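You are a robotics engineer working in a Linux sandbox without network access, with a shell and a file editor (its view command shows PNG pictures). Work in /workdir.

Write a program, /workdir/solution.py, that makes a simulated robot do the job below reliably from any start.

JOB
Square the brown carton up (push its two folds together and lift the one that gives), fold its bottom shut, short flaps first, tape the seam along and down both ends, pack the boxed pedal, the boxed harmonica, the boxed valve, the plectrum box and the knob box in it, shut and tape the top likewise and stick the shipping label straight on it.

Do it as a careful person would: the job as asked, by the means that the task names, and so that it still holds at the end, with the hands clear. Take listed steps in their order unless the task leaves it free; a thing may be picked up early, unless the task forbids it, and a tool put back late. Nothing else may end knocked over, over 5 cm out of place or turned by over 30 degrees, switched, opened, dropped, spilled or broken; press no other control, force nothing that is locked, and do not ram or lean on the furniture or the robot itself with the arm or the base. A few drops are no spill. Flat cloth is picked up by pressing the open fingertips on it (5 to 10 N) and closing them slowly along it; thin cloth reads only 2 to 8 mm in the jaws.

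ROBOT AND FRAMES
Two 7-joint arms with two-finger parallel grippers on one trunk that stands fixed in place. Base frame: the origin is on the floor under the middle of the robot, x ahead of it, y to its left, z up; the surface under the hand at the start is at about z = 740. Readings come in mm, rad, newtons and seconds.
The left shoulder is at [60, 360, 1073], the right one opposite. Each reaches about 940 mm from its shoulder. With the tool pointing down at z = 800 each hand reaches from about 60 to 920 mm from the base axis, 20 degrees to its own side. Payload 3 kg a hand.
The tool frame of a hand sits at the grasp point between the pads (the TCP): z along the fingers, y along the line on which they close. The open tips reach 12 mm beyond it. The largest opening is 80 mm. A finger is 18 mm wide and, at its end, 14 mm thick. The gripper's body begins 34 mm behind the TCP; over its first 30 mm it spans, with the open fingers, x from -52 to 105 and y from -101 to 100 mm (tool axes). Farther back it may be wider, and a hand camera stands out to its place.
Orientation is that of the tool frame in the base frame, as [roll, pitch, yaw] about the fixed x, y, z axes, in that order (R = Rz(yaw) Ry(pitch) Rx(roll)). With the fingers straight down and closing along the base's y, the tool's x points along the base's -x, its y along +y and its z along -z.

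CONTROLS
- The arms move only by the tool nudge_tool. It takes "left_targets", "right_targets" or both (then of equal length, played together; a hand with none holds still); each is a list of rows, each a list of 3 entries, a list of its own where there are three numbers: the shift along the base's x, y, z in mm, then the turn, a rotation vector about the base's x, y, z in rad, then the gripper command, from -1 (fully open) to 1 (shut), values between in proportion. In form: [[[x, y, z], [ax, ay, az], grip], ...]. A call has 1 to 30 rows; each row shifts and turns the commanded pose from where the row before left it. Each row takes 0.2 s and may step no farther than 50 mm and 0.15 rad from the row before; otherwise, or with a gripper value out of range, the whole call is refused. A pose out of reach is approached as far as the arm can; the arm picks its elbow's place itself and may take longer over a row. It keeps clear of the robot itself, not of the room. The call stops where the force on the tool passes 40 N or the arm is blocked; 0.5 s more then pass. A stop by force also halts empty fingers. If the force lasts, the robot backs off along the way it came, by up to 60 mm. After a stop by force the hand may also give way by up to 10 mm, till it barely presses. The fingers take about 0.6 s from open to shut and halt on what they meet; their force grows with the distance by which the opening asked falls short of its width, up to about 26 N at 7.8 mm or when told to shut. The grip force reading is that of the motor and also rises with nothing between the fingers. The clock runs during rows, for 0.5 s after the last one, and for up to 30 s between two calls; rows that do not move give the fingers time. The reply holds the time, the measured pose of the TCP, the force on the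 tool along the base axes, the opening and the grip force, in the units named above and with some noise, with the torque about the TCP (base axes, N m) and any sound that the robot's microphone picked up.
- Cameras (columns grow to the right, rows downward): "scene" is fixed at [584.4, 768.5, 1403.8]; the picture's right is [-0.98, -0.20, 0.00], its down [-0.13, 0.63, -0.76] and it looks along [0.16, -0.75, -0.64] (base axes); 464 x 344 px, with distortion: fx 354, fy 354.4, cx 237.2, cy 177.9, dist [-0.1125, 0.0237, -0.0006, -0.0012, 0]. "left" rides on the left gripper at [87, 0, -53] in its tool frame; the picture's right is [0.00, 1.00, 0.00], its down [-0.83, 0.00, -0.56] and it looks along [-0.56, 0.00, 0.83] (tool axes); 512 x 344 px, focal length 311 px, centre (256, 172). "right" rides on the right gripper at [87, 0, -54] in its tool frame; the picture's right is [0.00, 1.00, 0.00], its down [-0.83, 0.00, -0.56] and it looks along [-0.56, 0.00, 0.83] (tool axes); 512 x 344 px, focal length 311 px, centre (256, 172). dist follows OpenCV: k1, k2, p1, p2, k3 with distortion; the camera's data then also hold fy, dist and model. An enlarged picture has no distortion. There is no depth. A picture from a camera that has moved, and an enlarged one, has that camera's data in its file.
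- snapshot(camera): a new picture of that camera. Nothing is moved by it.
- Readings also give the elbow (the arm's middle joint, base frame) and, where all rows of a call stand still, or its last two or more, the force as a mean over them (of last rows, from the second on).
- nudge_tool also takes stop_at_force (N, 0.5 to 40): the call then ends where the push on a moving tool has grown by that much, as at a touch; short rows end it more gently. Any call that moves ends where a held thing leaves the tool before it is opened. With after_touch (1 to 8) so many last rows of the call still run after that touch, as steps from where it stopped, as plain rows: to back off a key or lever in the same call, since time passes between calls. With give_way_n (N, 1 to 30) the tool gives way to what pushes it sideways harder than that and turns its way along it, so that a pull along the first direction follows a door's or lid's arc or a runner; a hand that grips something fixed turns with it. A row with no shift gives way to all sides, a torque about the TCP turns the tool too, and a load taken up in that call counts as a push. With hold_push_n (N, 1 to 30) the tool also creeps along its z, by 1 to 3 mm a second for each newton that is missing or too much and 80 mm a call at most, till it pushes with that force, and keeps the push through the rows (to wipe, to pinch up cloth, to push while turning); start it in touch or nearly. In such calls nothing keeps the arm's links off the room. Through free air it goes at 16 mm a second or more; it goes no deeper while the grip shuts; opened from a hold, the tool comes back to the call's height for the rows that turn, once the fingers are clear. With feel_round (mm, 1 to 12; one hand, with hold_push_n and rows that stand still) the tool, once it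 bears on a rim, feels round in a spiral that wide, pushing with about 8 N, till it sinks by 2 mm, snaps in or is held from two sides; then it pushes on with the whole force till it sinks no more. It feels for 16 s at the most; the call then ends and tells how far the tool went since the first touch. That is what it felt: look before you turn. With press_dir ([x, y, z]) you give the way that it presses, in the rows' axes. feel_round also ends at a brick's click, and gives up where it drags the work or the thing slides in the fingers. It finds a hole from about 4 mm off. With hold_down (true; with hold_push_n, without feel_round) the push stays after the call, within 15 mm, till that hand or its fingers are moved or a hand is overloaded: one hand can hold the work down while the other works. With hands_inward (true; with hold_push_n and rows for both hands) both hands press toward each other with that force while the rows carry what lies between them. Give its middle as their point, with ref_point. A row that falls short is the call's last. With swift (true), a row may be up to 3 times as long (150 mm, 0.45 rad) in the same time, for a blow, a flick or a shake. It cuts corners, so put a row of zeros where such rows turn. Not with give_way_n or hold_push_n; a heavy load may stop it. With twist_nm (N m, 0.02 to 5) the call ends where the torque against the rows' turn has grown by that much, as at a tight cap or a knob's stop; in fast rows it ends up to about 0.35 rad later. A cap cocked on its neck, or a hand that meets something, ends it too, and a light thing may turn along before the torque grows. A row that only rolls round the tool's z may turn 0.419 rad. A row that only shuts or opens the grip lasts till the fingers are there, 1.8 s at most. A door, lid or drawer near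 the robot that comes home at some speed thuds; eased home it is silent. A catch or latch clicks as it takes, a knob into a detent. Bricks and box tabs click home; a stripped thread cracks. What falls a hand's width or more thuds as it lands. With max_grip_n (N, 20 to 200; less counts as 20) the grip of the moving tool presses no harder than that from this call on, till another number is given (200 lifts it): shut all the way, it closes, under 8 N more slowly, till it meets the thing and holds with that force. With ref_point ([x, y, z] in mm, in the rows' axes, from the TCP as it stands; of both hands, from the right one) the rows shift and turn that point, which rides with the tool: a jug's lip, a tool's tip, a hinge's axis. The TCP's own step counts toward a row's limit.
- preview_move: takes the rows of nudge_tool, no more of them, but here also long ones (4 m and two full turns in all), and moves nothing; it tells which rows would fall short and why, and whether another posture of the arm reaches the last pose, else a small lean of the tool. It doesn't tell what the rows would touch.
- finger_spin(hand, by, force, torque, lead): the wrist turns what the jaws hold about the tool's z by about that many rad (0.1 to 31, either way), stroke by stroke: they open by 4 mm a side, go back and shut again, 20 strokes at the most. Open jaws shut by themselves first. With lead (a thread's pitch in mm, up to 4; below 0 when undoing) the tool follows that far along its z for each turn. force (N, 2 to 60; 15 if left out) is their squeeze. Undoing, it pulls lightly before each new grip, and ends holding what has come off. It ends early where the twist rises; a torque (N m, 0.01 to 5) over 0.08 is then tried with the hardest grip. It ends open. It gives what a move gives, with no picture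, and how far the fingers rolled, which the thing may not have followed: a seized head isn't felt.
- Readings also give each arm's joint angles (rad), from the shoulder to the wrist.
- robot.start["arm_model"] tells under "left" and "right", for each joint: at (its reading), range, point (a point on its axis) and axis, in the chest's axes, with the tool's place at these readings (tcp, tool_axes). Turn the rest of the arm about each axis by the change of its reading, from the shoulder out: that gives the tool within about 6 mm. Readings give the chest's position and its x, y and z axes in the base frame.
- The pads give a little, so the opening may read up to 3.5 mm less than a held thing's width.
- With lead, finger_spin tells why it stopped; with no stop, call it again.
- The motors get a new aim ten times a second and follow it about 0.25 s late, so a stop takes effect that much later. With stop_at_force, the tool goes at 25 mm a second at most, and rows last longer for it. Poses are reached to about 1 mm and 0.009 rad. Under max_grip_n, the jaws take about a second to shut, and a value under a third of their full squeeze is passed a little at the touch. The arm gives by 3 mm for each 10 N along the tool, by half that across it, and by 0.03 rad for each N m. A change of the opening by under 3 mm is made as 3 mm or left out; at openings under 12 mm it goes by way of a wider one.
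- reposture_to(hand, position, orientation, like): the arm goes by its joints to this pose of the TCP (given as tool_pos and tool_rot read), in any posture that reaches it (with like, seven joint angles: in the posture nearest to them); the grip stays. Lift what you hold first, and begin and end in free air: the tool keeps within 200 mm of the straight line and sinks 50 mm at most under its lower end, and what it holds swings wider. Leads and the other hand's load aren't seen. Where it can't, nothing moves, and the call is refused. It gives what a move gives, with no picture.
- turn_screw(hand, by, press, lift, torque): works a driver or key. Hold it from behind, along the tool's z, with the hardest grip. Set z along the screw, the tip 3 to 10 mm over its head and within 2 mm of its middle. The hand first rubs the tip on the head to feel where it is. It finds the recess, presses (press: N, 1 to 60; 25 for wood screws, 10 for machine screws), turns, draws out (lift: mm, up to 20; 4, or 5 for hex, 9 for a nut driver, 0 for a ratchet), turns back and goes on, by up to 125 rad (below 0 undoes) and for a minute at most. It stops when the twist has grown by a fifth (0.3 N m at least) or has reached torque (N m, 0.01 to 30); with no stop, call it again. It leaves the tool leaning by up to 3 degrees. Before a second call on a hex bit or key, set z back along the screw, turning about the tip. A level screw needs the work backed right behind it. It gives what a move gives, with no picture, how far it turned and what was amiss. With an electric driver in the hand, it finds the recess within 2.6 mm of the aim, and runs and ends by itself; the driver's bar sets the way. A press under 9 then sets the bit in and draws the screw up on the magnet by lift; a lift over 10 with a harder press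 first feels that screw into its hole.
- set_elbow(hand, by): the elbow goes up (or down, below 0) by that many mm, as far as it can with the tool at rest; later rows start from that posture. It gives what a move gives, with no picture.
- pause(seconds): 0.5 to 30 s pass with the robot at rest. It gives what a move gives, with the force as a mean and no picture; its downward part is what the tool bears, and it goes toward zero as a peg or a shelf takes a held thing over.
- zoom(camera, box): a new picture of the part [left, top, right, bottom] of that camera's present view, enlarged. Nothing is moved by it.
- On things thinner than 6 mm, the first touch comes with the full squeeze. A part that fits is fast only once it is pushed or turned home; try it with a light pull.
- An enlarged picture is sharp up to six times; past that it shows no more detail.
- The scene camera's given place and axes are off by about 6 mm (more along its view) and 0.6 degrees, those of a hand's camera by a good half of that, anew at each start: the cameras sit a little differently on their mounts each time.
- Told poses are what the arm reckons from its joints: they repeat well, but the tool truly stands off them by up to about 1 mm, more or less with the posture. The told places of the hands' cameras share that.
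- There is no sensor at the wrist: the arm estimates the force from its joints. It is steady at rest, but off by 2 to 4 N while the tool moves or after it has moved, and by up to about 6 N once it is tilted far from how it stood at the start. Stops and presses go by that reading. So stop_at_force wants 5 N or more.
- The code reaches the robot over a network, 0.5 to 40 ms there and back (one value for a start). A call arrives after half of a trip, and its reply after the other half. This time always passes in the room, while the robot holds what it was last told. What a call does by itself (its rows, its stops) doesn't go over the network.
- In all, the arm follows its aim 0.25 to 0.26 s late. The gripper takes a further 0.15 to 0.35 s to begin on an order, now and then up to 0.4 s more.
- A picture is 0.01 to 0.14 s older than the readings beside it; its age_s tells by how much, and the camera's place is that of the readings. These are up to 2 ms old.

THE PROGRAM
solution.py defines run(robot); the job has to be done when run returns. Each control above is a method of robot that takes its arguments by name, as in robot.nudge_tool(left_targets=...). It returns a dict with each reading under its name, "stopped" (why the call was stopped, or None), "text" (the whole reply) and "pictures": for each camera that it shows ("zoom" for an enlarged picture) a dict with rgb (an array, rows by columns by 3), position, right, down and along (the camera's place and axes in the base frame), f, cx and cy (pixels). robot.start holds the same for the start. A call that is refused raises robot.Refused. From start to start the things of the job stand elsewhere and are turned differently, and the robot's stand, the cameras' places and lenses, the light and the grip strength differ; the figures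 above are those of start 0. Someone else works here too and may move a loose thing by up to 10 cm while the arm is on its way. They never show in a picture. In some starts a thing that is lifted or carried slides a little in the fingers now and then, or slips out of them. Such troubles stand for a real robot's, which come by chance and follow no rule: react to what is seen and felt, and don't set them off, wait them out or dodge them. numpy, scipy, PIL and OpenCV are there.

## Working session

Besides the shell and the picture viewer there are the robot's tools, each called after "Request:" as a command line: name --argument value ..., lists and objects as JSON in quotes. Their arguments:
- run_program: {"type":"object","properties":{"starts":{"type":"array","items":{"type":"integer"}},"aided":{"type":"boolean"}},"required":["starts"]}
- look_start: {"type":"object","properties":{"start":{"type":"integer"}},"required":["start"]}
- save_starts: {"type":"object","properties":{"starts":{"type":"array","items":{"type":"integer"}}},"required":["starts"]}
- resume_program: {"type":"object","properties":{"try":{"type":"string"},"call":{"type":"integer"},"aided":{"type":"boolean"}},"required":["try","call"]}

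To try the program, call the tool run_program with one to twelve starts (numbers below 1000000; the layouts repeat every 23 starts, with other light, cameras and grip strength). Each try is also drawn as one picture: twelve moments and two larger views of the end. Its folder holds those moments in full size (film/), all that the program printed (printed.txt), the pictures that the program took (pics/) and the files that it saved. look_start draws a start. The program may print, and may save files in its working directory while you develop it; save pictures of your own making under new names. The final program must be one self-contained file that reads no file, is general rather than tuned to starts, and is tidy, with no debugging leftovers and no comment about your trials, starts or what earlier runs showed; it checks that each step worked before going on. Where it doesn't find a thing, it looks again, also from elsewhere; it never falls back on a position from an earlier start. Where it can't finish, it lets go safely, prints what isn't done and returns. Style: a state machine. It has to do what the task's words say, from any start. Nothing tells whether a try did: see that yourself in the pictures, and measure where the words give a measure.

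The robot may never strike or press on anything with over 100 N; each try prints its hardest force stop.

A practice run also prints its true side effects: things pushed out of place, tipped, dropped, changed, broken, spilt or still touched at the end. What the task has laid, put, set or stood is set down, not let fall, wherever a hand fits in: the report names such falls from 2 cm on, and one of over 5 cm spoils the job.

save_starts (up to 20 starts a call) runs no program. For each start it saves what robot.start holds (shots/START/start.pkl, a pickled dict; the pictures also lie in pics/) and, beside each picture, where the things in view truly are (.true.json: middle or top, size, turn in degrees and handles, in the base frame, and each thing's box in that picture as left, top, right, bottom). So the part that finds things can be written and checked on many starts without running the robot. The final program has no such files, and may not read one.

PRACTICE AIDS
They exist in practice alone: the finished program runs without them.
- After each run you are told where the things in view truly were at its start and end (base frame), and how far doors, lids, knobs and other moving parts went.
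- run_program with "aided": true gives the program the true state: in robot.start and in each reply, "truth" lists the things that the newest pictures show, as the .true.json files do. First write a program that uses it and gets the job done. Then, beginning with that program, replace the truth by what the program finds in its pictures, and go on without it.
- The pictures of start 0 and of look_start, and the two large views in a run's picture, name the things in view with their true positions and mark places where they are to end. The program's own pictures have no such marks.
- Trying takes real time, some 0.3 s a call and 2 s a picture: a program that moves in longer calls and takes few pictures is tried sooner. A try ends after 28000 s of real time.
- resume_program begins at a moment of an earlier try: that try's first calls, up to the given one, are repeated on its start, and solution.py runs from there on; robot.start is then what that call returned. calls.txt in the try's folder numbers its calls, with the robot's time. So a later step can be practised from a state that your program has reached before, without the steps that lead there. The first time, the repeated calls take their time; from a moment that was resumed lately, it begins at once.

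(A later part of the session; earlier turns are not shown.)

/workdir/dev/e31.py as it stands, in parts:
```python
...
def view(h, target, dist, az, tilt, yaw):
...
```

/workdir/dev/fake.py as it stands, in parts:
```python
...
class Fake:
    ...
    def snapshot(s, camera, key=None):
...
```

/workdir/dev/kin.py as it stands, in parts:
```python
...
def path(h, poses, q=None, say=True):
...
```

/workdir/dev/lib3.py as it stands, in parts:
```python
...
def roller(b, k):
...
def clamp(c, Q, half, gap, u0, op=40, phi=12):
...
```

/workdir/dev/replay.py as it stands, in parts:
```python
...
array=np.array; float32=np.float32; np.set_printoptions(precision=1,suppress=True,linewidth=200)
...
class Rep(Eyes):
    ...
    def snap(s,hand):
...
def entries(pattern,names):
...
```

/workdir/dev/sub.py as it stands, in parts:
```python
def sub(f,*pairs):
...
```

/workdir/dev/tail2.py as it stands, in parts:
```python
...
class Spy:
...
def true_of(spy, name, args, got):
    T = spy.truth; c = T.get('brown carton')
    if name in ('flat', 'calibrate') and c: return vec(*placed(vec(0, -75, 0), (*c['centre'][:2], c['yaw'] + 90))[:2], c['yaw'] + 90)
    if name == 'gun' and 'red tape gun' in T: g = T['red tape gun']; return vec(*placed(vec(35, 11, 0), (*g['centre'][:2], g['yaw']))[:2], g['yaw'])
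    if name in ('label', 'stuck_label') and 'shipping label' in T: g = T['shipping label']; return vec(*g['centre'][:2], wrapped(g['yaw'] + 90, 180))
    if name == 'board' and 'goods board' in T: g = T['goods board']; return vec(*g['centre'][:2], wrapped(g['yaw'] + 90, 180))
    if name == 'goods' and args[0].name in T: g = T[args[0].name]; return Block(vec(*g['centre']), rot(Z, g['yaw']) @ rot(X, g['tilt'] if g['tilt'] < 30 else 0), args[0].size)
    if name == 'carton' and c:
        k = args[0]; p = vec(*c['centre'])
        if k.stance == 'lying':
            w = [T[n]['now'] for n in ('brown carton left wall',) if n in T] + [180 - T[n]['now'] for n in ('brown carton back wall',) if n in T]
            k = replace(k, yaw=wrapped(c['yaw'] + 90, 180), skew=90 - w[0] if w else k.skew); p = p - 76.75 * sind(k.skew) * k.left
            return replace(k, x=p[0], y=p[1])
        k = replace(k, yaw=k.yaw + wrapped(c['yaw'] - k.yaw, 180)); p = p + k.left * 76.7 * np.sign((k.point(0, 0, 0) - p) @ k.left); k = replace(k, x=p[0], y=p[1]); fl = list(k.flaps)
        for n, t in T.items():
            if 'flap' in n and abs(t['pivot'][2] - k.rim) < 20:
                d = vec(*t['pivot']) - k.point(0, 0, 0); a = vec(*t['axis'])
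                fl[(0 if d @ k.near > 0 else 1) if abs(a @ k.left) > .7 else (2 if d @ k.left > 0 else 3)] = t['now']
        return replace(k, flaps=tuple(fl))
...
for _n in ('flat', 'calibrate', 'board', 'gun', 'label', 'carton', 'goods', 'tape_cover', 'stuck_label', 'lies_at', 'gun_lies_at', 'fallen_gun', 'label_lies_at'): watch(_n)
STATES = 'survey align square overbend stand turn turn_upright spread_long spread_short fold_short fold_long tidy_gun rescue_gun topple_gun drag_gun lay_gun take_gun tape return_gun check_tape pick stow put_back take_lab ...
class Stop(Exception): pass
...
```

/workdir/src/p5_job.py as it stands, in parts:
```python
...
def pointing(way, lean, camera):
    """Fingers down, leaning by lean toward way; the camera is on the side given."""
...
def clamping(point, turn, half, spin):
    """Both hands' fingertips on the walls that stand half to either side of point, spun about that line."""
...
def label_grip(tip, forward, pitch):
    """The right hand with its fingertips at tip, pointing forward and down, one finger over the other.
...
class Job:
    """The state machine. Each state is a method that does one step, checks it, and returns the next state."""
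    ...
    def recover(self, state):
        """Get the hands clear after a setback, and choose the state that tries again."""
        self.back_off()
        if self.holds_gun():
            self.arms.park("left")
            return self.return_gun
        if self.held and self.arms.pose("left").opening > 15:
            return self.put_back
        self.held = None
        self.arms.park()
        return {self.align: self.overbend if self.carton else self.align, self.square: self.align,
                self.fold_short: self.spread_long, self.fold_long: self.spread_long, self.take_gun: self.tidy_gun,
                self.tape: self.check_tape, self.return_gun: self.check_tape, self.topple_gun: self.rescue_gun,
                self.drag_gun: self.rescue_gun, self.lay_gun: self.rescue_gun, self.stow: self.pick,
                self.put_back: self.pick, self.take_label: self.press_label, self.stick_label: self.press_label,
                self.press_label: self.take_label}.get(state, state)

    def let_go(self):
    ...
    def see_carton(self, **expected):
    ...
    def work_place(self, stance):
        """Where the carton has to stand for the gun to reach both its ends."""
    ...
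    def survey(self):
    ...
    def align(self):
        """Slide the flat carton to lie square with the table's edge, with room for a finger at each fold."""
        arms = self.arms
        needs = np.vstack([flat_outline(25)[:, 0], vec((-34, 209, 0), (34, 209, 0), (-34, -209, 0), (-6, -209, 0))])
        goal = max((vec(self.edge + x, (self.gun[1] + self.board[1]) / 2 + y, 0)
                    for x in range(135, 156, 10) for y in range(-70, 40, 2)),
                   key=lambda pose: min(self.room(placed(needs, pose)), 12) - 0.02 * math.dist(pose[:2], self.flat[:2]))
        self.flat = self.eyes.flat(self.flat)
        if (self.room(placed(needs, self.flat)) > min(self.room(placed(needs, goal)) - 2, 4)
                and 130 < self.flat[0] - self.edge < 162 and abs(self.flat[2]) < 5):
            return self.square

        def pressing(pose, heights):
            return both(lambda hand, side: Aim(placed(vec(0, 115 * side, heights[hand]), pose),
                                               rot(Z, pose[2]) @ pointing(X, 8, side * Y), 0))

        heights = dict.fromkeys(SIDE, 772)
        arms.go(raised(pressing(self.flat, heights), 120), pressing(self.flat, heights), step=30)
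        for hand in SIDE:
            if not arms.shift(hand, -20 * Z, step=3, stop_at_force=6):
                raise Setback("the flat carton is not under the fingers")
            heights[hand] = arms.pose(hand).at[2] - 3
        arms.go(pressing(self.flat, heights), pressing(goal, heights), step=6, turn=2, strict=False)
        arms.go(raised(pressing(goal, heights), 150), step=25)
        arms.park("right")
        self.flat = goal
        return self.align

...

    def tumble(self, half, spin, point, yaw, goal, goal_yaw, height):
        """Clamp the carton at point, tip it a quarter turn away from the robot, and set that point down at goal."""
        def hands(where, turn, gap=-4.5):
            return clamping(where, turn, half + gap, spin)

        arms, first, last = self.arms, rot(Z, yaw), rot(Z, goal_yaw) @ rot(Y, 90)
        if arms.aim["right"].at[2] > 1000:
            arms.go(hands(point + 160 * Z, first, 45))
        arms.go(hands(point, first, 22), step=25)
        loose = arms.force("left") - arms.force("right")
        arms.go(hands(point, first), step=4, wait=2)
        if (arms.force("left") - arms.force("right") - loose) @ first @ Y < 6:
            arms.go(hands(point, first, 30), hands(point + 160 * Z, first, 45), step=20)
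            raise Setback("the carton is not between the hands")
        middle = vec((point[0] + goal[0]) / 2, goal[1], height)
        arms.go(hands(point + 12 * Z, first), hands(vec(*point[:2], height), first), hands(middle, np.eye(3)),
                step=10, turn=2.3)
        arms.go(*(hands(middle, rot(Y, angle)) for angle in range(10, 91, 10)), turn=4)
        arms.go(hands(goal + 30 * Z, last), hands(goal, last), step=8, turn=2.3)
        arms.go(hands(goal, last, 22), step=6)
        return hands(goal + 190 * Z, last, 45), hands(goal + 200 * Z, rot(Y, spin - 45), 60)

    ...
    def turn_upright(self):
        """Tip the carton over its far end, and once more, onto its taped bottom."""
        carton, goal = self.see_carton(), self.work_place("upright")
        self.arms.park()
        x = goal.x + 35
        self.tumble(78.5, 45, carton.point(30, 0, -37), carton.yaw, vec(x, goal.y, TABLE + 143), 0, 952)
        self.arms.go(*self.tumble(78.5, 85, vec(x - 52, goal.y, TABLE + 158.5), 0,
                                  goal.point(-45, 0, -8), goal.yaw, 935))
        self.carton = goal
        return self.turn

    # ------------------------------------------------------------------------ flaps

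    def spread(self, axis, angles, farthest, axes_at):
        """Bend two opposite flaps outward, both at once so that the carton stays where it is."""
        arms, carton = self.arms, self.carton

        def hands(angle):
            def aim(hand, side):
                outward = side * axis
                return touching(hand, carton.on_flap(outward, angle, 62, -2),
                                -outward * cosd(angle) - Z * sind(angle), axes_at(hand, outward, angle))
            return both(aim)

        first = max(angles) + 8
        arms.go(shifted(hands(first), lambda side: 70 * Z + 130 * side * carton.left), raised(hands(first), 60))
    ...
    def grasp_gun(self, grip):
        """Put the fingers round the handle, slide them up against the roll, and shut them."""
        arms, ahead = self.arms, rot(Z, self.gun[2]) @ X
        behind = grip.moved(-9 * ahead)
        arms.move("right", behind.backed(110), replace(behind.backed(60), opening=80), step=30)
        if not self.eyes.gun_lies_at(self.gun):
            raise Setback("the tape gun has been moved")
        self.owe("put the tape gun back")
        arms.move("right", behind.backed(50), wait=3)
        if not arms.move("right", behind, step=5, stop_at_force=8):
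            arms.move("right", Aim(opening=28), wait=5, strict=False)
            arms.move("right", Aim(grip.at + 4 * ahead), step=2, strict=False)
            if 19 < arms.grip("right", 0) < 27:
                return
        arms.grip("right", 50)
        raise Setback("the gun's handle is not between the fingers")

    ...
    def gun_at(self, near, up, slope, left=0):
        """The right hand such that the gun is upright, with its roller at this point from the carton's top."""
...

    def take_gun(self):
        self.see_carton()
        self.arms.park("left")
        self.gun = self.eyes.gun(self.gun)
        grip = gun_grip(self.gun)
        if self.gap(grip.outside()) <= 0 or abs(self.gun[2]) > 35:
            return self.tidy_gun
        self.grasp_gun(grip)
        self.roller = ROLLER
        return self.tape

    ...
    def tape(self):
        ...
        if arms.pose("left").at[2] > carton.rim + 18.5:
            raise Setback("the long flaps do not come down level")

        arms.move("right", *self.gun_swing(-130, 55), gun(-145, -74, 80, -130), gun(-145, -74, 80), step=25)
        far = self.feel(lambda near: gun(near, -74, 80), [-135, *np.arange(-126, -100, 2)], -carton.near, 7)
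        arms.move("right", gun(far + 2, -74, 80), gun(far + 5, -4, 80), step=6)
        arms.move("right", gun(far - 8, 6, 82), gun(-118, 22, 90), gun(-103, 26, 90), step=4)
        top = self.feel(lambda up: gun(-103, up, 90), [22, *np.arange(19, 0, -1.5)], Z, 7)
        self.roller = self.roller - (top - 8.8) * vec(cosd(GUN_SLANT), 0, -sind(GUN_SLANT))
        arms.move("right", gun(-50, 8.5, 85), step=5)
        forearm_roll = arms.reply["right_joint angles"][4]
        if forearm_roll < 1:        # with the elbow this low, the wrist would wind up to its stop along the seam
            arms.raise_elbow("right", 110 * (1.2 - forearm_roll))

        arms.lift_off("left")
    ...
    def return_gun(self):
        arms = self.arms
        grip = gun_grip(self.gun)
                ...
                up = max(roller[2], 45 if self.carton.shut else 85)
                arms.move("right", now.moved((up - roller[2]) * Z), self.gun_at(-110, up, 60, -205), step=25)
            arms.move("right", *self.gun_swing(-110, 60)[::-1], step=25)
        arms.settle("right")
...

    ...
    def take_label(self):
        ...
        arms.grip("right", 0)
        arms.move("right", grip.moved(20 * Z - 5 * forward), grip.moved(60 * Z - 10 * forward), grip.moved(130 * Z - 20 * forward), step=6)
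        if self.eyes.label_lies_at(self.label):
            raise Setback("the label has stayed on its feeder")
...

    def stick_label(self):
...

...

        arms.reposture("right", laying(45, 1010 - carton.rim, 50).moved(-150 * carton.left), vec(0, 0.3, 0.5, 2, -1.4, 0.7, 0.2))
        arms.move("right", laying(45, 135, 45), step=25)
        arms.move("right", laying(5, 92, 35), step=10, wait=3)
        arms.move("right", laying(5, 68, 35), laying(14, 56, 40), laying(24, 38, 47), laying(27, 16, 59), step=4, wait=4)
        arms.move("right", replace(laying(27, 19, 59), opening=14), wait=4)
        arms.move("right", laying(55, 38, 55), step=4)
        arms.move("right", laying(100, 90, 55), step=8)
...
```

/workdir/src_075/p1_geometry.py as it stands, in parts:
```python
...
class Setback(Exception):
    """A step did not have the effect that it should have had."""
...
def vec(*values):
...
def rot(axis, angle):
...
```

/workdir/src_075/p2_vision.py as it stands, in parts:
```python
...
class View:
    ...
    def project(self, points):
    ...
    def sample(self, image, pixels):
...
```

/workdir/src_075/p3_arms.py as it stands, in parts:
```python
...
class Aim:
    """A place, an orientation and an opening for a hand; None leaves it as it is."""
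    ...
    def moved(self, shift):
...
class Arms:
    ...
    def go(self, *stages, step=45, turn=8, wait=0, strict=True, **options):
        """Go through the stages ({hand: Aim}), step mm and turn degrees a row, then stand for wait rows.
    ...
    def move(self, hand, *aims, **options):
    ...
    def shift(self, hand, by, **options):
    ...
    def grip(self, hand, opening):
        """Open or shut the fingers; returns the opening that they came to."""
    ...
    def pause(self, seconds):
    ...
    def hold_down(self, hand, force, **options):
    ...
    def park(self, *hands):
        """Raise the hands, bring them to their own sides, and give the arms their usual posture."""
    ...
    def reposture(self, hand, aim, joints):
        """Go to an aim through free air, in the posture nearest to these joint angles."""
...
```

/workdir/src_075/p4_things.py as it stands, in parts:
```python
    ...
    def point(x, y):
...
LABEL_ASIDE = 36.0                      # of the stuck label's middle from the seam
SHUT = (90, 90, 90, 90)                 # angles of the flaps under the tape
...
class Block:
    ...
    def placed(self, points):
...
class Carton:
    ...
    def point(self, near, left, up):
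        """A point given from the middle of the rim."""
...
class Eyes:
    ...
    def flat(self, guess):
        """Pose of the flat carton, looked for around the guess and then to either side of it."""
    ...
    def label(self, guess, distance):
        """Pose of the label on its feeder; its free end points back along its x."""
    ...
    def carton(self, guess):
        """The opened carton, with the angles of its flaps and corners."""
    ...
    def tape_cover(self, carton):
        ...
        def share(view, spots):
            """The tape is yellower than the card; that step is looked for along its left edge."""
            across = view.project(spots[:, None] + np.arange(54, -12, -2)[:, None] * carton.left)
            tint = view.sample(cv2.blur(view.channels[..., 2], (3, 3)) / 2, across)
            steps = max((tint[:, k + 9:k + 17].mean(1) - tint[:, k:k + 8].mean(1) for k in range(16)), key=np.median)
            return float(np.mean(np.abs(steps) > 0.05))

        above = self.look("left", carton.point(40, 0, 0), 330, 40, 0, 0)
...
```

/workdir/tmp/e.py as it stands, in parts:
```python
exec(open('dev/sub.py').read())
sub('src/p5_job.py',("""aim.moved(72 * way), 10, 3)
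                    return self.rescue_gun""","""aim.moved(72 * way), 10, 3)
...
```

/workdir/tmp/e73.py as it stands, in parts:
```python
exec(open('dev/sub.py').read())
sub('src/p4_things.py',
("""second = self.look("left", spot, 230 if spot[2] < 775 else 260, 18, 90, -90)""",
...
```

```bash
cd /workdir; python3 dev/pics.py runs/075_start69 2 1.5 814 817 915 918; grep -h "tape_cover" runs/0{69,71,72,75}_*/log.txt | awk '{print $3}' | sort | uniq -c | sort -rn
```

```text
     69 1.0,1.0,1.0
      3 1.0,1.0,0.0
      3 0.8,0.0,1.0
      1 1.0,1.0,0.9
      1 1.0,1.0,0.8
```

View /workdir/tmp/m.png

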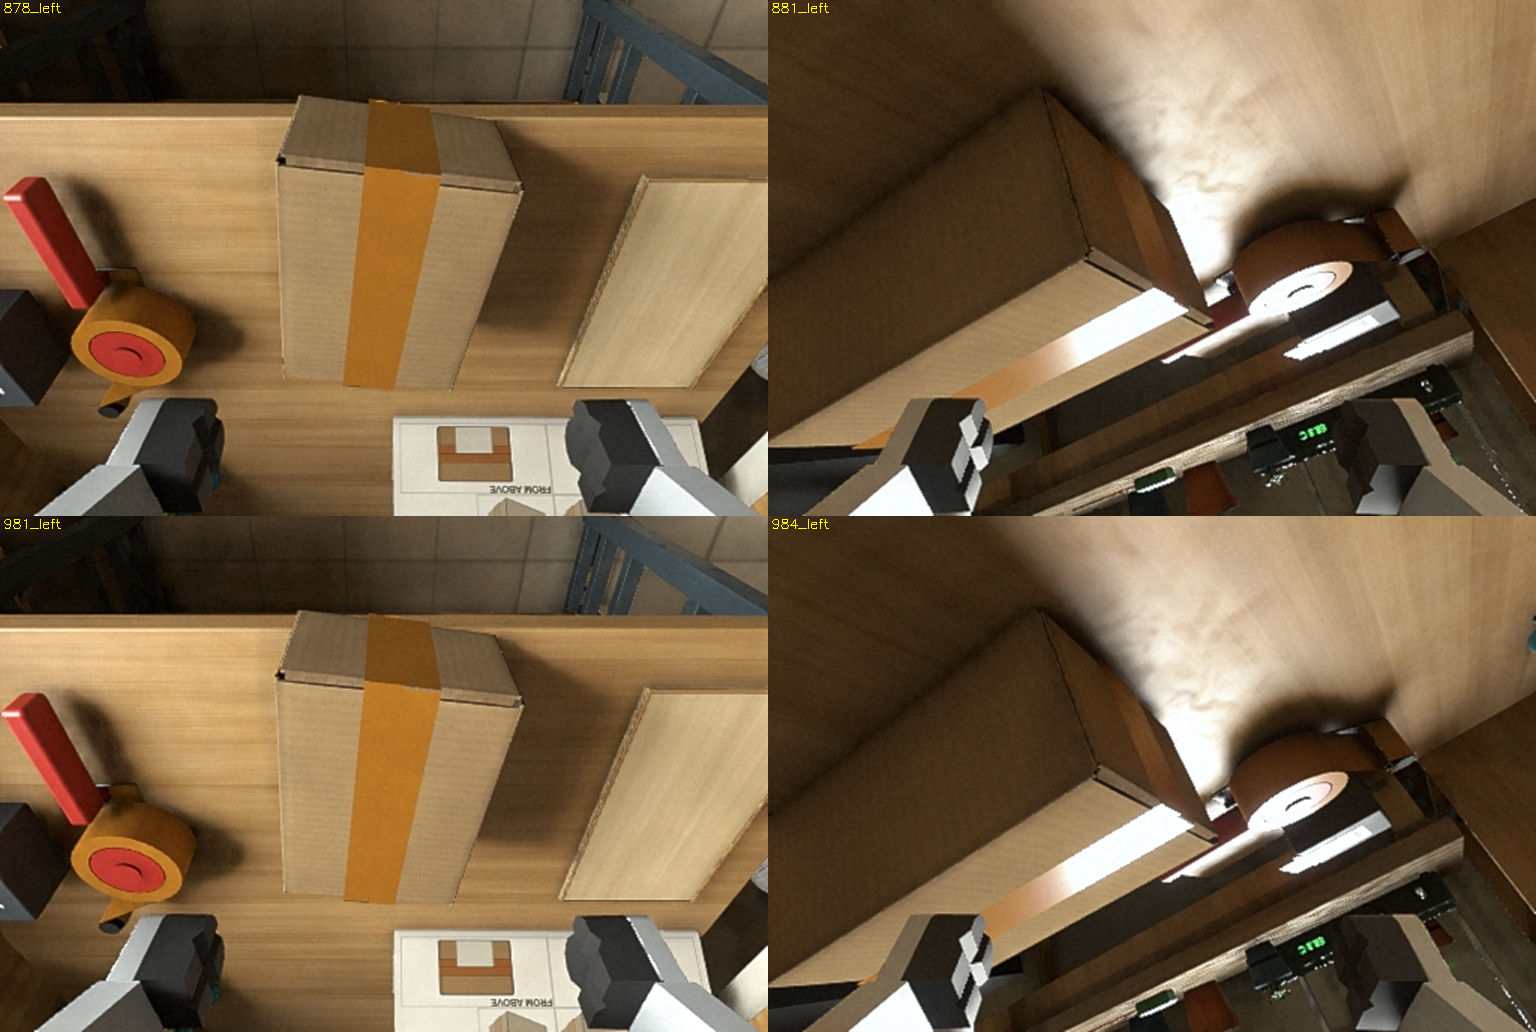

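```bash
cd /workdir; cat dev/replay.py; grep -n "channels" src/p2_vision.py
```

```text
"""replay.py name[,name] runglob [firstcall] : rerun vision offline"""
import glob, sys, time, os
sys.path.insert(0,'/workdir/dev'); from pics import pics, load
for f in sorted(glob.glob('/workdir/src/p*.py')): exec(compile(open(f).read(),f,'exec'))
array=np.array; float32=np.float32; np.set_printoptions(precision=1,suppress=True,linewidth=200)
src=open('/workdir/dev/tail2.py').read(); exec(src[src.index('def fmt'):src.index('def true_of')]); exec(src[src.index('def numbers'):src.index('def watch')])
class Out(Exception): pass
class Rep(Eyes):
    def look(s,hand,*a): return s.snap(hand)
    def snap(s,hand):
        if not s.files: raise Out
        s.used+=1; return View(load(s.files.pop(0)),s.mount[hand])
def entries(pattern,names):
    for run in sorted(glob.glob('/workdir/runs/'+pattern)):
        if not os.path.exists(run+'/vision.txt'): continue
        P=pics(run); base=int(open(run+'/states.txt').read()[1:].split(',')[0])
        for l in open(run+'/vision.txt'):
            e=eval(l)
            if e['name'] in names and e['pics']:
                E=Rep(None); E.mount=e['mount']; E.brown=e['brown']; E.files=[P[c+base] for c,_ in e['pics'] if c+base in P]; E.used=0; e['run']=os.path.basename(run); e['call']=e['pics'][0][0]+base
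                yield e,E
if __name__=='__main__':
    for e,E in entries(sys.argv[2],sys.argv[1].split(',')):
        if len(sys.argv)>3 and str(e['call']) not in sys.argv[3:]: continue
        t=time.process_time()
        try: got=getattr(E,e['name'])(*e['args']); r=numbers(got)
        except (Out,Setback): got=r=None
        err=None if r is None or e['truth'] is None else r-numbers(e['truth'])
        if err is not None and e['name']=='goods': err[3]=wrapped(err[3],180)
        if err is None or np.abs(err).max()>float(os.environ.get('TOL',0)) or E.used>2:
            print(e['run'],e['call'],e['name'],getattr(e['args'][0],'name',getattr(e['args'][0],'stance','')),'FAIL' if r is None else fmt(r),'' if err is None else 'err '+fmt(err),fmt(got[1]) if e['name']=='board' and got else '','pics',E.used,'%.1fs'%(time.process_time()-t),flush=True)
11:        self.channels = cv2.merge([(red + green + blue) / 3, 2 * (red - green), 2 * (green - blue)])
44:            smooth = cv2.GaussianBlur(self.channels, (0, 0), blur)
```

```bash
cd /workdir; sed -n 1,16p src/p2_vision.py; cat > dev/t10.py <<'EOF'
import sys; sys.path.insert(0,'/workdir/dev')
from replay import *
def steps(view,carton,spots,ch):
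    across = view.project(spots[:, None] + np.arange(54, -12, -2)[:, None] * carton.left)
    tint = view.sample(cv2.blur(ch, (3, 3)) / 2, across)
    return max((tint[:, k + 9:k + 17].mean(1) - tint[:, k:k + 8].mean(1) for k in range(16)), key=np.median)
rows=[]
for pat in ('069_*','071_*','072_*','075_*'):
  for e,E in entries(pat,['tape_cover']):
    c=e['args'][0]; A=E.snap('left'); B=E.snap('left'); r=[]
    for v,n in ((A,113.5),(B,-113.5)):
        sp=np.linspace(c.point(n,0,-12),c.point(n,0,-44),9)
        for ch in (v.channels[...,2], v.channels[...,1], v.channels[...,1]+v.channels[...,2]):
            s=steps(v,c,sp,ch); r.append(np.sort(np.abs(s))[3])
        # negative: on the left long wall / beside
    sp=np.linspace(c.point(-60,78.5,-12),c.point(-60,78.5,-44),9)
    class K: left=c.near
    neg=[np.sort(np.abs(steps(B,K,sp,ch)))[3] for ch in (B.channels[...,2],B.channels[...,1],B.channels[...,1]+B.channels[...,2])]
    rows.append((r[5],e['run'],e['call'],r,neg))
rows.sort()
for _,run,call,r,neg in rows[:14]: print(run,call,np.round(np.array(r)*1000),np.round(np.array(neg)*1000))
print('near'); 
for _,run,call,r,neg in sorted(rows,key=lambda x:x[3][2])[:6]: print(run,call,np.round(np.array(r)*1000))
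print('neg',np.round(np.percentile([r[4] for r in rows],[50,90,100],axis=0)*1000))
EOF
python3 dev/t10.py
```

```text
# ---------------------------------------------------------------------------- pictures

class View:
    """A hand camera's picture. mount corrects the camera's told place (mm) and axes (degrees)."""

    def __init__(self, picture, mount):
        self.picture = picture
        self.remount(mount)
        self.log = np.log(picture["rgb"].astype(np.float32) + 10)
        red, green, blue = cv2.split(self.log)
        self.channels = cv2.merge([(red + green + blue) / 3, 2 * (red - green), 2 * (green - blue)])
        self.clear = np.zeros(red.shape, np.float32)       # what the open fingers leave free
        self.clear[3:-3, 3:-3] = 1
        self.clear[int(picture["cy"]) + 90:, np.abs(np.arange(red.shape[1]) - picture["cx"]) > 108] = 0
        self.slopes = {}

075_start69 915 [573. 211. 785.  13.  33.  36.] [7. 5. 5.]
075_start69 1028 [561. 206. 767.  18.  33.  49.] [11.  5.  7.]
075_start69 814 [551. 207. 758.  28.  37.  68.] [2. 6. 8.]
072_start55 272 [558. 207. 764.  82.  84. 174.] [2. 6. 7.]
075_start69 369 [580. 210. 790. 103. 123. 216.] [6. 4. 9.]
075_start52 728 [489. 196. 686. 149. 105. 246.] [1. 2. 2.]
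071_start36 678 [514. 195. 705. 186. 100. 290.] [ 4.  5. 13.]
072_start65 751 [526. 205. 734. 188. 112. 304.] [1. 1. 2.]
075_start49 771 [480. 186. 664. 201. 117. 309.] [ 5.  7. 11.]
075_start63 793 [462. 182. 643. 210. 114. 328.] [8. 4. 9.]
072_start62 302 [527. 198. 723. 209. 121. 337.] [10.  2.  9.]
069_start36 683 [542. 202. 744. 229. 116. 343.] [9. 2. 5.]
075_start52 330 [567. 210. 779. 222. 143. 363.] [2. 1. 3.]
071_start40 736 [474. 189. 665. 247. 123. 367.] [4. 2. 6.]
near
075_start41 480 [  6.   4.   7. 324. 147. 477.]
069_start27 856 [  6.   2.   9. 408. 158. 561.]
075_start41 562 [  5.   1.   9. 308. 142. 447.]
069_start23 672 [392. 178. 570. 263. 123. 385.]
075_start54 832 [412. 181. 594. 357. 145. 488.]
075_start57 750 [433. 184. 617. 340. 158. 507.]
neg [[ 3.  2.  5.]
 [ 7.  5.  9.]
 [11.  9. 13.]]
```

```bash
cd /workdir; cat > dev/t10.py <<'EOF'
import sys; sys.path.insert(0,'/workdir/dev')
from replay import *
def steps(view,left,spots):
    across = view.project(spots[:, None] + np.arange(54, -12, -2)[:, None] * left)
    tints = [view.sample(cv2.blur(view.channels[..., i], (3, 3)) / 2, across) for i in (1,2)]
    return max((np.hypot(*(t[:, k + 9:k + 17].mean(1) - t[:, k:k + 8].mean(1) for t in tints)) for k in range(16)), key=np.median)
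rows=[]
for pat in ('069_*','071_*','072_*','075_*'):
  for e,E in entries(pat,['tape_cover']):
    c=e['args'][0]; A=E.snap('left'); B=E.snap('left'); r=[]
    for v,n in ((A,113.5),(B,-113.5)):
        sp=np.linspace(c.point(n,0,-12),c.point(n,0,-44),9)
        r.append(np.sort(steps(v,c.left,sp))[3])
    sp=np.linspace(c.point(-60,78.5,-12),c.point(-60,78.5,-44),9)
    neg=[np.sort(steps(B,c.near,sp))[3]]
    sp=np.linspace(c.point(108,0,2),c.point(-108,0,2),36); r.append(np.sort(steps(A,c.left,sp))[3])
    rows.append((r[1],e['run'],e['call'],r,neg))
rows.sort()
for _,run,call,r,neg in rows[:7]: print(run,call,np.round(np.array(r)*1000),np.round(np.array(neg)*1000))
print('near'); 
for _,run,call,r,neg in sorted(rows,key=lambda x:x[3][0])[:5]: print(run,call,np.round(np.array(r)*1000))
print('neg',np.round(np.percentile([r[4] for r in rows],[50,90,97,100],axis=0)*1000).ravel())
EOF
python3 dev/t10.py
```

```text
075_start69 915 [610.  30. 623.] [10.]
075_start69 1028 [599.  34. 625.] [13.]
075_start69 814 [588.  48. 615.] [9.]
072_start55 272 [595. 125. 597.] [14.]
075_start69 369 [617. 156. 620.] [14.]
075_start52 728 [527. 177. 556.] [3.]
071_start36 678 [549. 213. 481.] [12.]
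near
075_start41 562 [  8. 338.  10.]
069_start27 856 [  9. 439.   9.]
075_start41 480 [ 12. 359.  15.]
069_start23 672 [431. 290. 479.]
075_start54 832 [450. 380. 489.]
neg [ 7. 12. 15. 18.]
```

```bash
cd /workdir; sed -i 's/for i in (1,2)\]/for i in (0,1,2)]/; s/np.hypot(\*(t\[:, k + 9:k + 17\].mean(1) - t\[:, k:k + 8\].mean(1) for t in tints))/np.linalg.norm([t[:, k + 9:k + 17].mean(1) - t[:, k:k + 8].mean(1) for t in tints],axis=0)/' dev/t10.py; python3 dev/t10.py; sed -n 28,42p src/p2_vision.py; grep -n "def sample" -A8 src/p2_vision.py
```

```text
075_start69 814 [604. 100. 633.] [13.]
075_start69 1028 [616. 100. 642.] [16.]
075_start69 915 [628. 104. 642.] [15.]
072_start55 272 [609. 125. 611.] [19.]
075_start69 369 [631. 157. 633.] [14.]
075_start52 728 [539. 179. 574.] [20.]
071_start36 678 [567. 214. 495.] [22.]
near
069_start27 856 [ 10. 446.  10.]
075_start41 562 [ 13. 341.  12.]
075_start41 480 [ 13. 363.  19.]
069_start23 672 [443. 292. 494.]
075_start54 832 [461. 385. 505.]
neg [15. 39. 58. 63.]
        """Where the rays through these pixels meet the height z."""
        rays = (pixels - self.centre) / self.picture["f"] @ self.axes[:2] + self.axes[2]
        return self.eye + rays * (z - self.eye[2]) / rays[..., 2:]

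    def sample(self, image, pixels):
        flat = pixels.reshape(-1, 2).astype(np.float32)
        grid = np.pad(flat, ((0, -len(flat) % 256), (0, 0))).reshape(-1, 256, 2)
        values = cv2.remap(image, grid, None, cv2.INTER_LINEAR).reshape(grid.size // 2, -1)
        return values[:len(flat)].reshape(pixels.shape[:-1] + image.shape[2:])

    def shows(self, pixels):
        return self.sample(self.clear, pixels) > 0.9

    def contrast(self, strokes, blur, samples=8):
        """How strong an edge runs along each stroke (a pair of pixels)."""
32:    def sample(self, image, pixels):
33-        flat = pixels.reshape(-1, 2).astype(np.float32)
34-        grid = np.pad(flat, ((0, -len(flat) % 256), (0, 0))).reshape(-1, 256, 2)
35-        values = cv2.remap(image, grid, None, cv2.INTER_LINEAR).reshape(grid.size // 2, -1)
36-        return values[:len(flat)].reshape(pixels.shape[:-1] + image.shape[2:])
37-
38-    def shows(self, pixels):
39-        return self.sample(self.clear, pixels) > 0.9
40-
```

```bash
cd /workdir; python3 - <<'EOF'
exec(open('dev/sub.py').read())
sub('src/p4_things.py',
('''            """The tape is yellower than the card; that step is looked for along its left edge."""
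''','''            """The tape differs from the card in colour and gloss; that step is looked for along its left edge."""
'''),
('''            tint = view.sample(cv2.blur(view.channels[..., 2], (3, 3)) / 2, across)
            steps = max((tint[:, k + 9:k + 17].mean(1) - tint[:, k:k + 8].mean(1) for k in range(16)), key=np.median)
            return float(np.mean(np.abs(steps) > 0.05))
''','''            tint = view.sample(cv2.blur(view.channels, (3, 3)) / 2, across)
            steps = (np.linalg.norm(tint[:, k + 9:k + 17].mean(1) - tint[:, k:k + 8].mean(1), axis=1) for k in range(16))
            return float(np.mean(max(steps, key=np.median) > 0.07))
'''))
sub('src/p5_job.py',
# clamp / realign
('''    def tumble(self, half, spin, point, yaw, goal, goal_yaw, height):
        """Clamp the carton at point, tip it a quarter turn away from the robot, and set that point down at goal."""
        def hands(where, turn, gap=-4.5):
            return clamping(where, turn, half + gap, spin)

        arms, first, last = self.arms, rot(Z, yaw), rot(Z, goal_yaw) @ rot(Y, 90)
        if arms.aim''','''    def clamp(self, half, spin, point, first):
        """Clamp the carton at point; returns what gives the hands for any other place and turn of that point."""
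        def hands(where, turn, gap=-4.5):
            return clamping(where, turn, half + gap, spin)

        arms = self.arms
        if arms.aim'''),
('''            raise Setback("the carton is not between the hands")
        middle =''','''            raise Setback("the carton is not between the hands")
        return hands

    def tumble(self, half, spin, point, yaw, goal, goal_yaw, height):
        """Clamp the carton at point, tip it a quarter turn away from the robot, and set that point down at goal."""
        arms, first, last = self.arms, rot(Z, yaw), rot(Z, goal_yaw) @ rot(Y, 90)
        hands = self.clamp(half, spin, point, first)
        middle ='''),
('''        self.carton = goal
        return self.turn

''','''        self.carton = goal
        return self.turn

    def fetch_back(self):
        """Carry a folded carton that has been pushed aside back to its work place."""
        arms, carton = self.arms, self.carton
        goal = replace(self.work_place(carton.stance), flaps=carton.flaps)
        (start, first), (end, last) = ((each.point(20, 0, -12), rot(Z, each.yaw)) for each in (carton, goal))
        arms.park()
        hands = self.clamp(78.5, 10, start, first)
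        arms.go(hands(start + 5 * Z, first), hands(end + 5 * Z, last), hands(end, last), step=6, turn=2)
        arms.go(hands(end, last, 22), step=6)
        arms.go(hands(end + 190 * Z, last, 45))
        self.carton = goal
        return self.take_gun

'''),
('''    def take_gun(self):
        self.see_carton()
''','''    def take_gun(self):
        carton, goal = self.see_carton(), self.work_place(self.carton.stance)
        if not -40 < carton.x - goal.x < 16 or abs(carton.y - goal.y) > 42 or abs(carton.yaw - goal.yaw) > 13:
            return self.fetch_back
'''),
('''                self.fold_short: self.spread_long, self.fold_long: self.spread_long, self.take_gun: self.tidy_gun,
                self.tape: self.check_tape, self.return_gun: self.check_tape, self.topple_gun: self.rescue_gun,
                self.drag_gun: self.rescue_gun, self.lay_gun: self.rescue_gun, self.stow: self.pick,
                self.put_back: self.pick, self.take_label: self.press_label, self.stick_label: self.press_label,
                self.press_label: self.take_label}.get(state, state)
''','''                self.fold_short: self.spread_long, self.fold_long: self.spread_long, self.fetch_back: self.take_gun,
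                self.take_gun: self.tidy_gun, self.tape: self.check_tape, self.return_gun: self.check_tape,
                self.topple_gun: self.rescue_gun, self.drag_gun: self.rescue_gun, self.lay_gun: self.rescue_gun,
                self.stow: self.pick, self.put_back: self.pick, self.stick_label: self.press_label,
                self.press_label: self.stick_label}.get(state, state)
'''),
# tape guard, return_gun
('''        self.roller = self.roller - (top''','''        if top > 17.5:
            raise Setback("the gun does not sit in the fingers as it should")
        self.roller = self.roller - (top'''),
('''                arms.move("right", now.moved((up - roller[2]) * Z), self.gun_at(-110, up, 60, -205), step=25)
''','''                arms.move("right", now.moved((up - roller[2]) * Z), step=25, strict=False)
                arms.move("right", self.gun_at(-110, up, 60, -205), step=25)
'''),
# label
('''        arms = self.arms
        self.see_carton()
        arms.park("left")
        self.label = self.eyes.label(self.label, 300)
''','''        arms = self.arms
        self.see_carton()
        arms.park("left")
        self.label = self.eyes.label(self.label, 300)
'''),
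('''        arms.move("right", grip.moved(20 * Z - 5 * forward), grip.moved(60 * Z - 10 * forward), grip.moved(130 * Z - 20 * forward), step=6)
''','''        arms.move("right", *(grip.moved(up * Z - back * forward) for up, back in ((20, 5), (60, 10), (130, 20))), step=6)
'''),
('''        arms.reposture("right", laying(45, 1010''','''        arms.grip("right", 0)
        arms.reposture("right", laying(45, 1010'''),
('''        arms.move("right", laying(5, 68, 35), laying(14, 56, 40), laying(24, 38, 47), laying(27, 16, 59), step=4, wait=4)
        arms.move("right", replace(laying(27, 19, 59), opening=14), wait=4)
''','''        arms.move("right", laying(5, 68, 35), laying(14, 56, 40), laying(24, 38, 47), laying(26.5, 24, 56), step=4)
        arms.move("right", laying(27, 16, 59), laying(25, 8, 59), step=2, stop_at_force=12)
        arms.pause(1)
        arms.move("right", replace(laying(27, 19, 59), opening=14), wait=4)
'''))
sub('dev/tail2.py',("turn turn_upright spread","turn turn_upright fetch_back spread"))
EOF
cat > dev/x4.py <<'EOF'

class Low(Carton):
    @property
    def rim(self): return 751.5
def run(robot):
    global VLOG, SLOG, LOG
    LOG = open('log.txt', 'w'); VLOG, SLOG = open('vision.txt', 'w'), open('states.txt', 'w')
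    job = Job(Spy(robot)); arms, eyes = job.arms, job.eyes
    job.survey()
    job.carton = carton = Low(job.edge + 120, job.flat[1] - 70, -7, 'upright', SHUT)
    job.see_carton = lambda: carton
    job.take_label()
    p = placed(vec(0, 170, 775), job.flat)
    arms.move('left', Aim(p + 150 * Z, pointing(-Y, 25, Y), 0), Aim(p)); arms.shift('left', -25 * Z, step=3, stop_at_force=6); arms.hold_down('left', 25, press_dir=[0, 0, -1])
    def laying(near, up, pitch):
        return label_grip(carton.point(near + 4.5, LABEL_ASIDE, up + 1.75), -carton.near, pitch)
    for variant in ('soft', 'press'):
        arms.grip('right', 0)
        arms.reposture("right", laying(45, 1010 - carton.rim, 50).moved(-150 * carton.left), vec(0, 0.3, 0.5, 2, -1.4, 0.7, 0.2))
        arms.move("right", laying(45, 135, 45), step=25)
        arms.move("right", laying(5, 92, 35), step=10, wait=3)
        arms.move("right", laying(5, 68, 35), laying(14, 56, 40), laying(24, 38, 47), laying(26.5, 24, 56), step=4)
        if variant == 'press' or len(job.to_do) and MODE(robot): 
            arms.move("right", laying(27, 16, 59), laying(25, 8, 59), step=2, stop_at_force=12); arms.pause(1)
            arms.move("right", replace(laying(27, 19, 59), opening=14), wait=4)
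        else:
            arms.pause(1); arms.move("right", Aim(opening=14), wait=4)
        arms.move("right", laying(55, 38, 55), step=4)
        arms.move("right", laying(100, 90, 55), step=8)
        arms.move("right", laying(100, 200, 55), step=20)
        arms.robot.truth = {}; eyes.snap('right'); arms.robot.truth = {}; arms.robot.snapshot(camera='scene')
        t = arms.robot.truth.get('shipping label'); print(variant, t and t['centre'], t and t['yaw'], file=LOG, flush=True)
        if t and t['centre'][2] < 770: break
def MODE(robot): return False
EOF
python3 dev/b.py exp=dev/x4.py; python3 dev/replay.py tape_cover '07[15]_*' | awk '{print $5}' | sort | uniq -c
```

```text
     20 1.0,1.0,1.0
     23 up
```

Request:
run_program --starts '[51,24,33]' --aided true

```text
start 51: the program ran to its end; ended at 110 s after 59 calls; force stops 0; side effects: order carton left is still touched; order harp is still touched; picture: runs/077_start51/film.png
truly, at the start (base frame, mm): brown carton middle [732.0, 76.0, 742.0], turned -89.0 degrees; boxed pedal middle [836.0, 298.0, 764.0], turned -88.0 degrees; brown carton inside top [688.0, 75.0, 818.0], turned -89.0 degrees; boxed harmonica middle [756.0, 296.0, 757.0], turned -88.0 degrees; boxed valve middle [686.0, 294.0, 759.0], turned -88.0 degrees; plectrum box middle [615.0, 334.0, 756.0], turned -88.0 degrees; knob box middle [618.0, 250.0, 758.0], turned -88.0 degrees; shipping label middle [743.0, -442.0, 815.0], turned -109.0 degrees; red tape gun middle [683.0, -280.0, 769.0], turned 0.0 degrees; brown carton back bottom flap middle [646.0, -75.0, 751.0], turned to 0.0 degrees (shut 90.0, open 0.0); brown carton back wall middle [735.0, -74.0, 751.0], turned to 178.0 degrees (shut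 90.0, open 0.0); brown carton back top flap middle [824.0, -72.0, 751.0], turned to 0.0 degrees (shut 90.0, open 0.0); brown carton front bottom flap middle [644.0, 75.0, 742.0], turned to 0.0 degrees (shut 90.0, open 0.0); label feeder middle [768.0, -451.0, 777.0], turned -109.0 degrees; brown carton left bottom flap middle [647.0, 110.0, 748.0], turned to 0.0 degrees (shut 90.0, open 0.0); goods board middle [726.0, 295.0, 744.0], turned -88.0 degrees
truly, at the end (base frame, mm): brown carton middle [734.0, 76.0, 742.0], turned -89.0 degrees; boxed pedal middle [837.0, 298.0, 764.0], turned -88.0 degrees; boxed harmonica middle [758.0, 296.0, 757.0], turned -88.0 degrees; boxed valve middle [687.0, 294.0, 759.0], turned -88.0 degrees; plectrum box middle [616.0, 334.0, 756.0], turned -88.0 degrees; knob box middle [618.0, 250.0, 758.0], turned -88.0 degrees; shipping label middle [631.0, -31.0, 752.0], turned -97.0 degrees; brown carton left wall middle [733.0, 111.0, 748.0], turned to 2.1 degrees (shut 90.0, open 0.0); brown carton left top flap middle [818.0, 112.0, 748.0], turned to 0.0 degrees (shut 90.0, open 0.0); brown carton left bottom flap middle [648.0, 110.0, 748.0], turned to 0.0 degrees (shut 90.0, open 0.0); goods board middle [727.0, 295.0, 744.0], turned -88.0 degrees; brown carton front top flap middle [823.0, 77.0, 742.0], turned to 0.1 degrees (shut 90.0, open 0.0); brown carton front bottom flap middle [645.0, 75.0, 742.0], turned to 0.1 degrees (shut 90.0, open 0.0); brown carton back wall middle [735.0, -74.0, 751.0], turned to 178.0 degrees (shut 90.0, open 0.0); brown carton back bottom flap middle [646.0, -75.0, 751.0], turned to -0.0 degrees (shut 90.0, open 0.0); brown carton back top flap middle [824.0, -73.0, 751.0], turned to 0.0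 degrees (shut 90.0, open 0.0)
truly, parts that move: brown carton back bottom flap turns from 90 (shut) to 0 (open) degrees: 0 at the start, 0 to 0 on the way, -0 at the end; brown carton back wall turns from 90 (shut) to 0 (open) degrees: 178 at the start, 178 to 178 on the way, 178 at the end; brown carton back top flap turns from 90 (shut) to 0 (open) degrees: 0 at the start, 0 to 0 on the way, 0 at the end; brown carton front bottom flap turns from 90 (shut) to 0 (open) degrees: 0 at the start, 0 to 0.1 on the way, 0.1 at the end; brown carton left bottom flap turns from 90 (shut) to 0 (open) degrees: 0 at the start, 0 to 0 on the way, 0 at the end; brown carton left wall turns from 90 (shut) to 0 (open) degrees: 2 at the start, 2 to 2.1 on the way, 2.1 at the end; brown carton front top flap turns from 90 (shut) to 0 (open) degrees: 0 at the start, 0 to 0.1 on the way, 0.1 at the end; brown carton left top flap turns from 90 (shut) to 0 (open) degrees: 0 at the start, 0 to 0 on the way, 0 at the end

start 24: the program ran to its end; ended at 136 s after 72 calls; force stops 0; side effects: order carton left is still touched; picture: runs/077_start24/film.png
truly, at the start (base frame, mm): brown carton middle [715.0, 24.0, 742.0], turned -79.0 degrees; boxed pedal middle [586.0, 286.0, 764.0], turned 84.0 degrees; brown carton inside top [671.0, 15.0, 818.0], turned -79.0 degrees; boxed harmonica middle [666.0, 279.0, 757.0], turned 84.0 degrees; boxed valve middle [736.0, 272.0, 759.0], turned 84.0 degrees; plectrum box middle [801.0, 223.0, 756.0], turned 84.0 degrees; knob box middle [809.0, 307.0, 758.0], turned 84.0 degrees; shipping label middle [743.0, -506.0, 815.0], turned -74.0 degrees; brown carton back bottom flap middle [655.0, -140.0, 751.0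], turned to 0.0 degrees (shut 90.0, open 0.0); brown carton back wall middle [742.0, -124.0, 751.0], turned to 178.0 degrees (shut 90.0, open 0.0); brown carton back top flap middle [829.0, -108.0, 751.0], turned to 0.0 degrees (shut 90.0, open 0.0); goods board middle [696.0, 276.0, 744.0], turned 84.0 degrees; red tape gun middle [701.0, -331.0, 769.0], turned 0.0 degrees; brown carton front bottom flap middle [627.0, 7.0, 742.0], turned to 0.0 degrees (shut 90.0, open 0.0); brown carton left bottom flap middle [625.0, 43.0, 748.0], turned to 0.0 degrees (shut 90.0, open 0.0); brown carton left wall middle [708.0, 58.0, 748.0], turned to 2.0 degrees (shut 90.0, open 0.0)
truly, at the end (base frame, mm): brown carton middle [716.0, 23.0, 742.0], turned -80.0 degrees; boxed pedal middle [586.0, 286.0, 764.0], turned 84.0 degrees; brown carton inside top [672.0, 15.0, 818.0], turned -80.0 degrees; boxed harmonica middle [666.0, 279.0, 757.0], turned 84.0 degrees; boxed valve middle [736.0, 272.0, 759.0], turned 84.0 degrees; plectrum box middle [801.0, 223.0, 756.0], turned 84.0 degrees; knob box middle [809.0, 307.0, 758.0], turned 84.0 degrees; shipping label middle [635.0, -84.0, 752.0], turned -98.0 degrees; brown carton left wall middle [710.0, 57.0, 748.0], turned to 2.1 degrees (shut 90.0, open 0.0); brown carton left top flap middle [794.0, 72.0, 748.0], turned to 0.0 degrees (shut 90.0, open 0.0); brown carton left bottom flap middle [626.0, 43.0, 748.0], turned to 0.0 degrees (shut 90.0, open 0.0); brown carton front top flap middle [804.0, 38.0, 742.0], turned to 0.1 degrees (shut 90.0, open 0.0); brown carton front bottom flap middle [629.0, 7.0, 742.0], turned to 0.1 degrees (shut 90.0, open 0.0); goods board middle [696.0, 276.0, 744.0], turned 84.0 degrees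; brown carton back wall middle [742.0, -125.0, 751.0], turned to 178.0 degrees (shut 90.0, open 0.0); brown carton back bottom flap middle [655.0, -140.0, 751.0], turned to 0.4 degrees (shut 90.0, open 0.0)
truly, parts that move: brown carton back bottom flap turns from 90 (shut) to 0 (open) degrees: 0 at the start, 0 to 0.5 on the way, 0.4 at the end; brown carton back wall turns from 90 (shut) to 0 (open) degrees: 178 at the start, 178 to 178 on the way, 178 at the end; brown carton back top flap turns from 90 (shut) to 0 (open) degrees: 0 at the start, 0 to 0 on the way, 0 at the end; brown carton front bottom flap turns from 90 (shut) to 0 (open) degrees: 0 at the start, 0 to 0.1 on the way, 0.1 at the end; brown carton left bottom flap turns from 90 (shut) to 0 (open) degrees: 0 at the start, 0 to 0 on the way, 0 at the end; brown carton left wall turns from 90 (shut) to 0 (open) degrees: 2 at the start, 2 to 2.1 on the way, 2.1 at the end; kitchen scale tare button slides from 0 (shut) to 2 (open) mm: -0 at the start, -0 to -0 on the way, -0 at the end; brown carton left top flap turns from 90 (shut) to 0 (open) degrees: 0 at the start, 0 to 0 on the way, 0 at the end

start 33: the program ran to its end; ended at 137 s after 72 calls; force stops 0; side effects: order label is still touched; order pedal is still touched; picture: runs/077_start33/film.png
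truly, at the start (base frame, mm): brown carton middle [655.0, 58.0, 742.0], turned -83.0 degrees; boxed pedal middle [629.0, 279.0, 764.0], turned 103.0 degrees; brown carton inside top [611.0, 52.0, 818.0], turned -83.0 degrees; boxed harmonica middle [707.0, 296.0, 757.0], turned 103.0 degrees; boxed valve middle [775.0, 312.0, 759.0], turned 103.0 degrees; plectrum box middle [853.0, 286.0, 756.0], turned 103.0 degrees; knob box middle [834.0, 368.0, 758.0], turned 103.0 degrees; shipping label middle [688.0, -456.0, 815.0], turned -96.0 degrees; brown carton back bottom flap middle [586.0, -102.0, 751.0], turned to 0.0 degrees (shut 90.0, open 0.0); brown carton back wall middle [674.0, -91.0, 751.0], turned to 178.0 degrees (shut 90.0, open 0.0); goods board middle [736.0, 303.0, 744.0], turned 103.0 degrees; red tape gun middle [681.0, -283.0, 769.0], turned 0.0 degrees; brown carton front bottom flap middle [567.0, 46.0, 742.0], turned to 0.0 degrees (shut 90.0, open 0.0); brown carton left bottom flap middle [567.0, 82.0, 748.0], turned to 0.0 degrees (shut 90.0, open 0.0); brown carton left wall middle [651.0, 92.0, 748.0], turned to 2.0 degrees (shut 90.0, open 0.0); brown carton back top flap middle [762.0, -80.0, 751.0], turned to 0.0 degrees (shut 90.0, open 0.0)
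truly, at the end (base frame, mm): brown carton middle [574.0, 54.0, 742.0], turned -103.0 degrees; boxed pedal middle [631.0, 280.0, 764.0], turned 103.0 degrees; brown carton inside top [531.0, 65.0, 818.0], turned -103.0 degrees; boxed harmonica middle [709.0, 297.0, 757.0], turned 103.0 degrees; boxed valve middle [777.0, 312.0, 759.0], turned 103.0 degrees; plectrum box middle [855.0, 287.0, 756.0], turned 103.0 degrees; knob box middle [836.0, 369.0, 758.0], turned 103.0 degrees; shipping label middle [539.0, -53.0, 909.0], turned -105.0 degrees; brown carton left top flap middle [665.0, 69.0, 748.0], turned to 0.0 degrees (shut 90.0, open 0.0); brown carton left wall middle [582.0, 89.0, 748.0], turned to 2.0 degrees (shut 90.0, open 0.0); brown carton front top flap middle [661.0, 34.0, 742.0], turned to 0.1 degrees (shut 90.0, open 0.0); brown carton left bottom flap middle [499.0, 108.0, 748.0], turned to 0.0 degrees (shut 90.0, open 0.0); brown carton front bottom flap middle [488.0, 75.0, 742.0], turned to -0.0 degrees (shut 90.0, open 0.0); goods board middle [738.0, 304.0, 744.0], turned 103.0 degrees; brown carton back wall middle [540.0, -92.0, 751.0], turned to 178.0 degrees (shut 90.0, open 0.0); brown carton back bottom flap middle [454.0, -71.0, 751.0], turned to 0.0 degrees (shut 90.0, open 0.0)
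truly, parts that move: brown carton back bottom flap turns from 90 (shut) to 0 (open) degrees: 0 at the start, 0 to 0 on the way, 0 at the end; brown carton back wall turns from 90 (shut) to 0 (open) degrees: 178 at the start, 178 to 178 on the way, 178 at the end; brown carton front bottom flap turns from 90 (shut) to 0 (open) degrees: 0 at the start, 0 to 0 on the way, -0 at the end; brown carton left bottom flap turns from 90 (shut) to 0 (open) degrees: 0 at the start, 0 to 0 on the way, 0 at the end; brown carton left wall turns from 90 (shut) to 0 (open) degrees: 2 at the start, 2 to 2 on the way, 2 at the end; brown carton back top flap turns from 90 (shut) to 0 (open) degrees: 0 at the start, 0 to 0.5 on the way, 0.5 at the end; brown carton left top flap turns from 90 (shut) to 0 (open) degrees: 0 at the start, 0 to 0 on the way, 0 at the end; brown carton front top flap turns from 90 (shut) to 0 (open) degrees: 0 at the start, 0 to 0.1 on the way, 0.1 at the end
```

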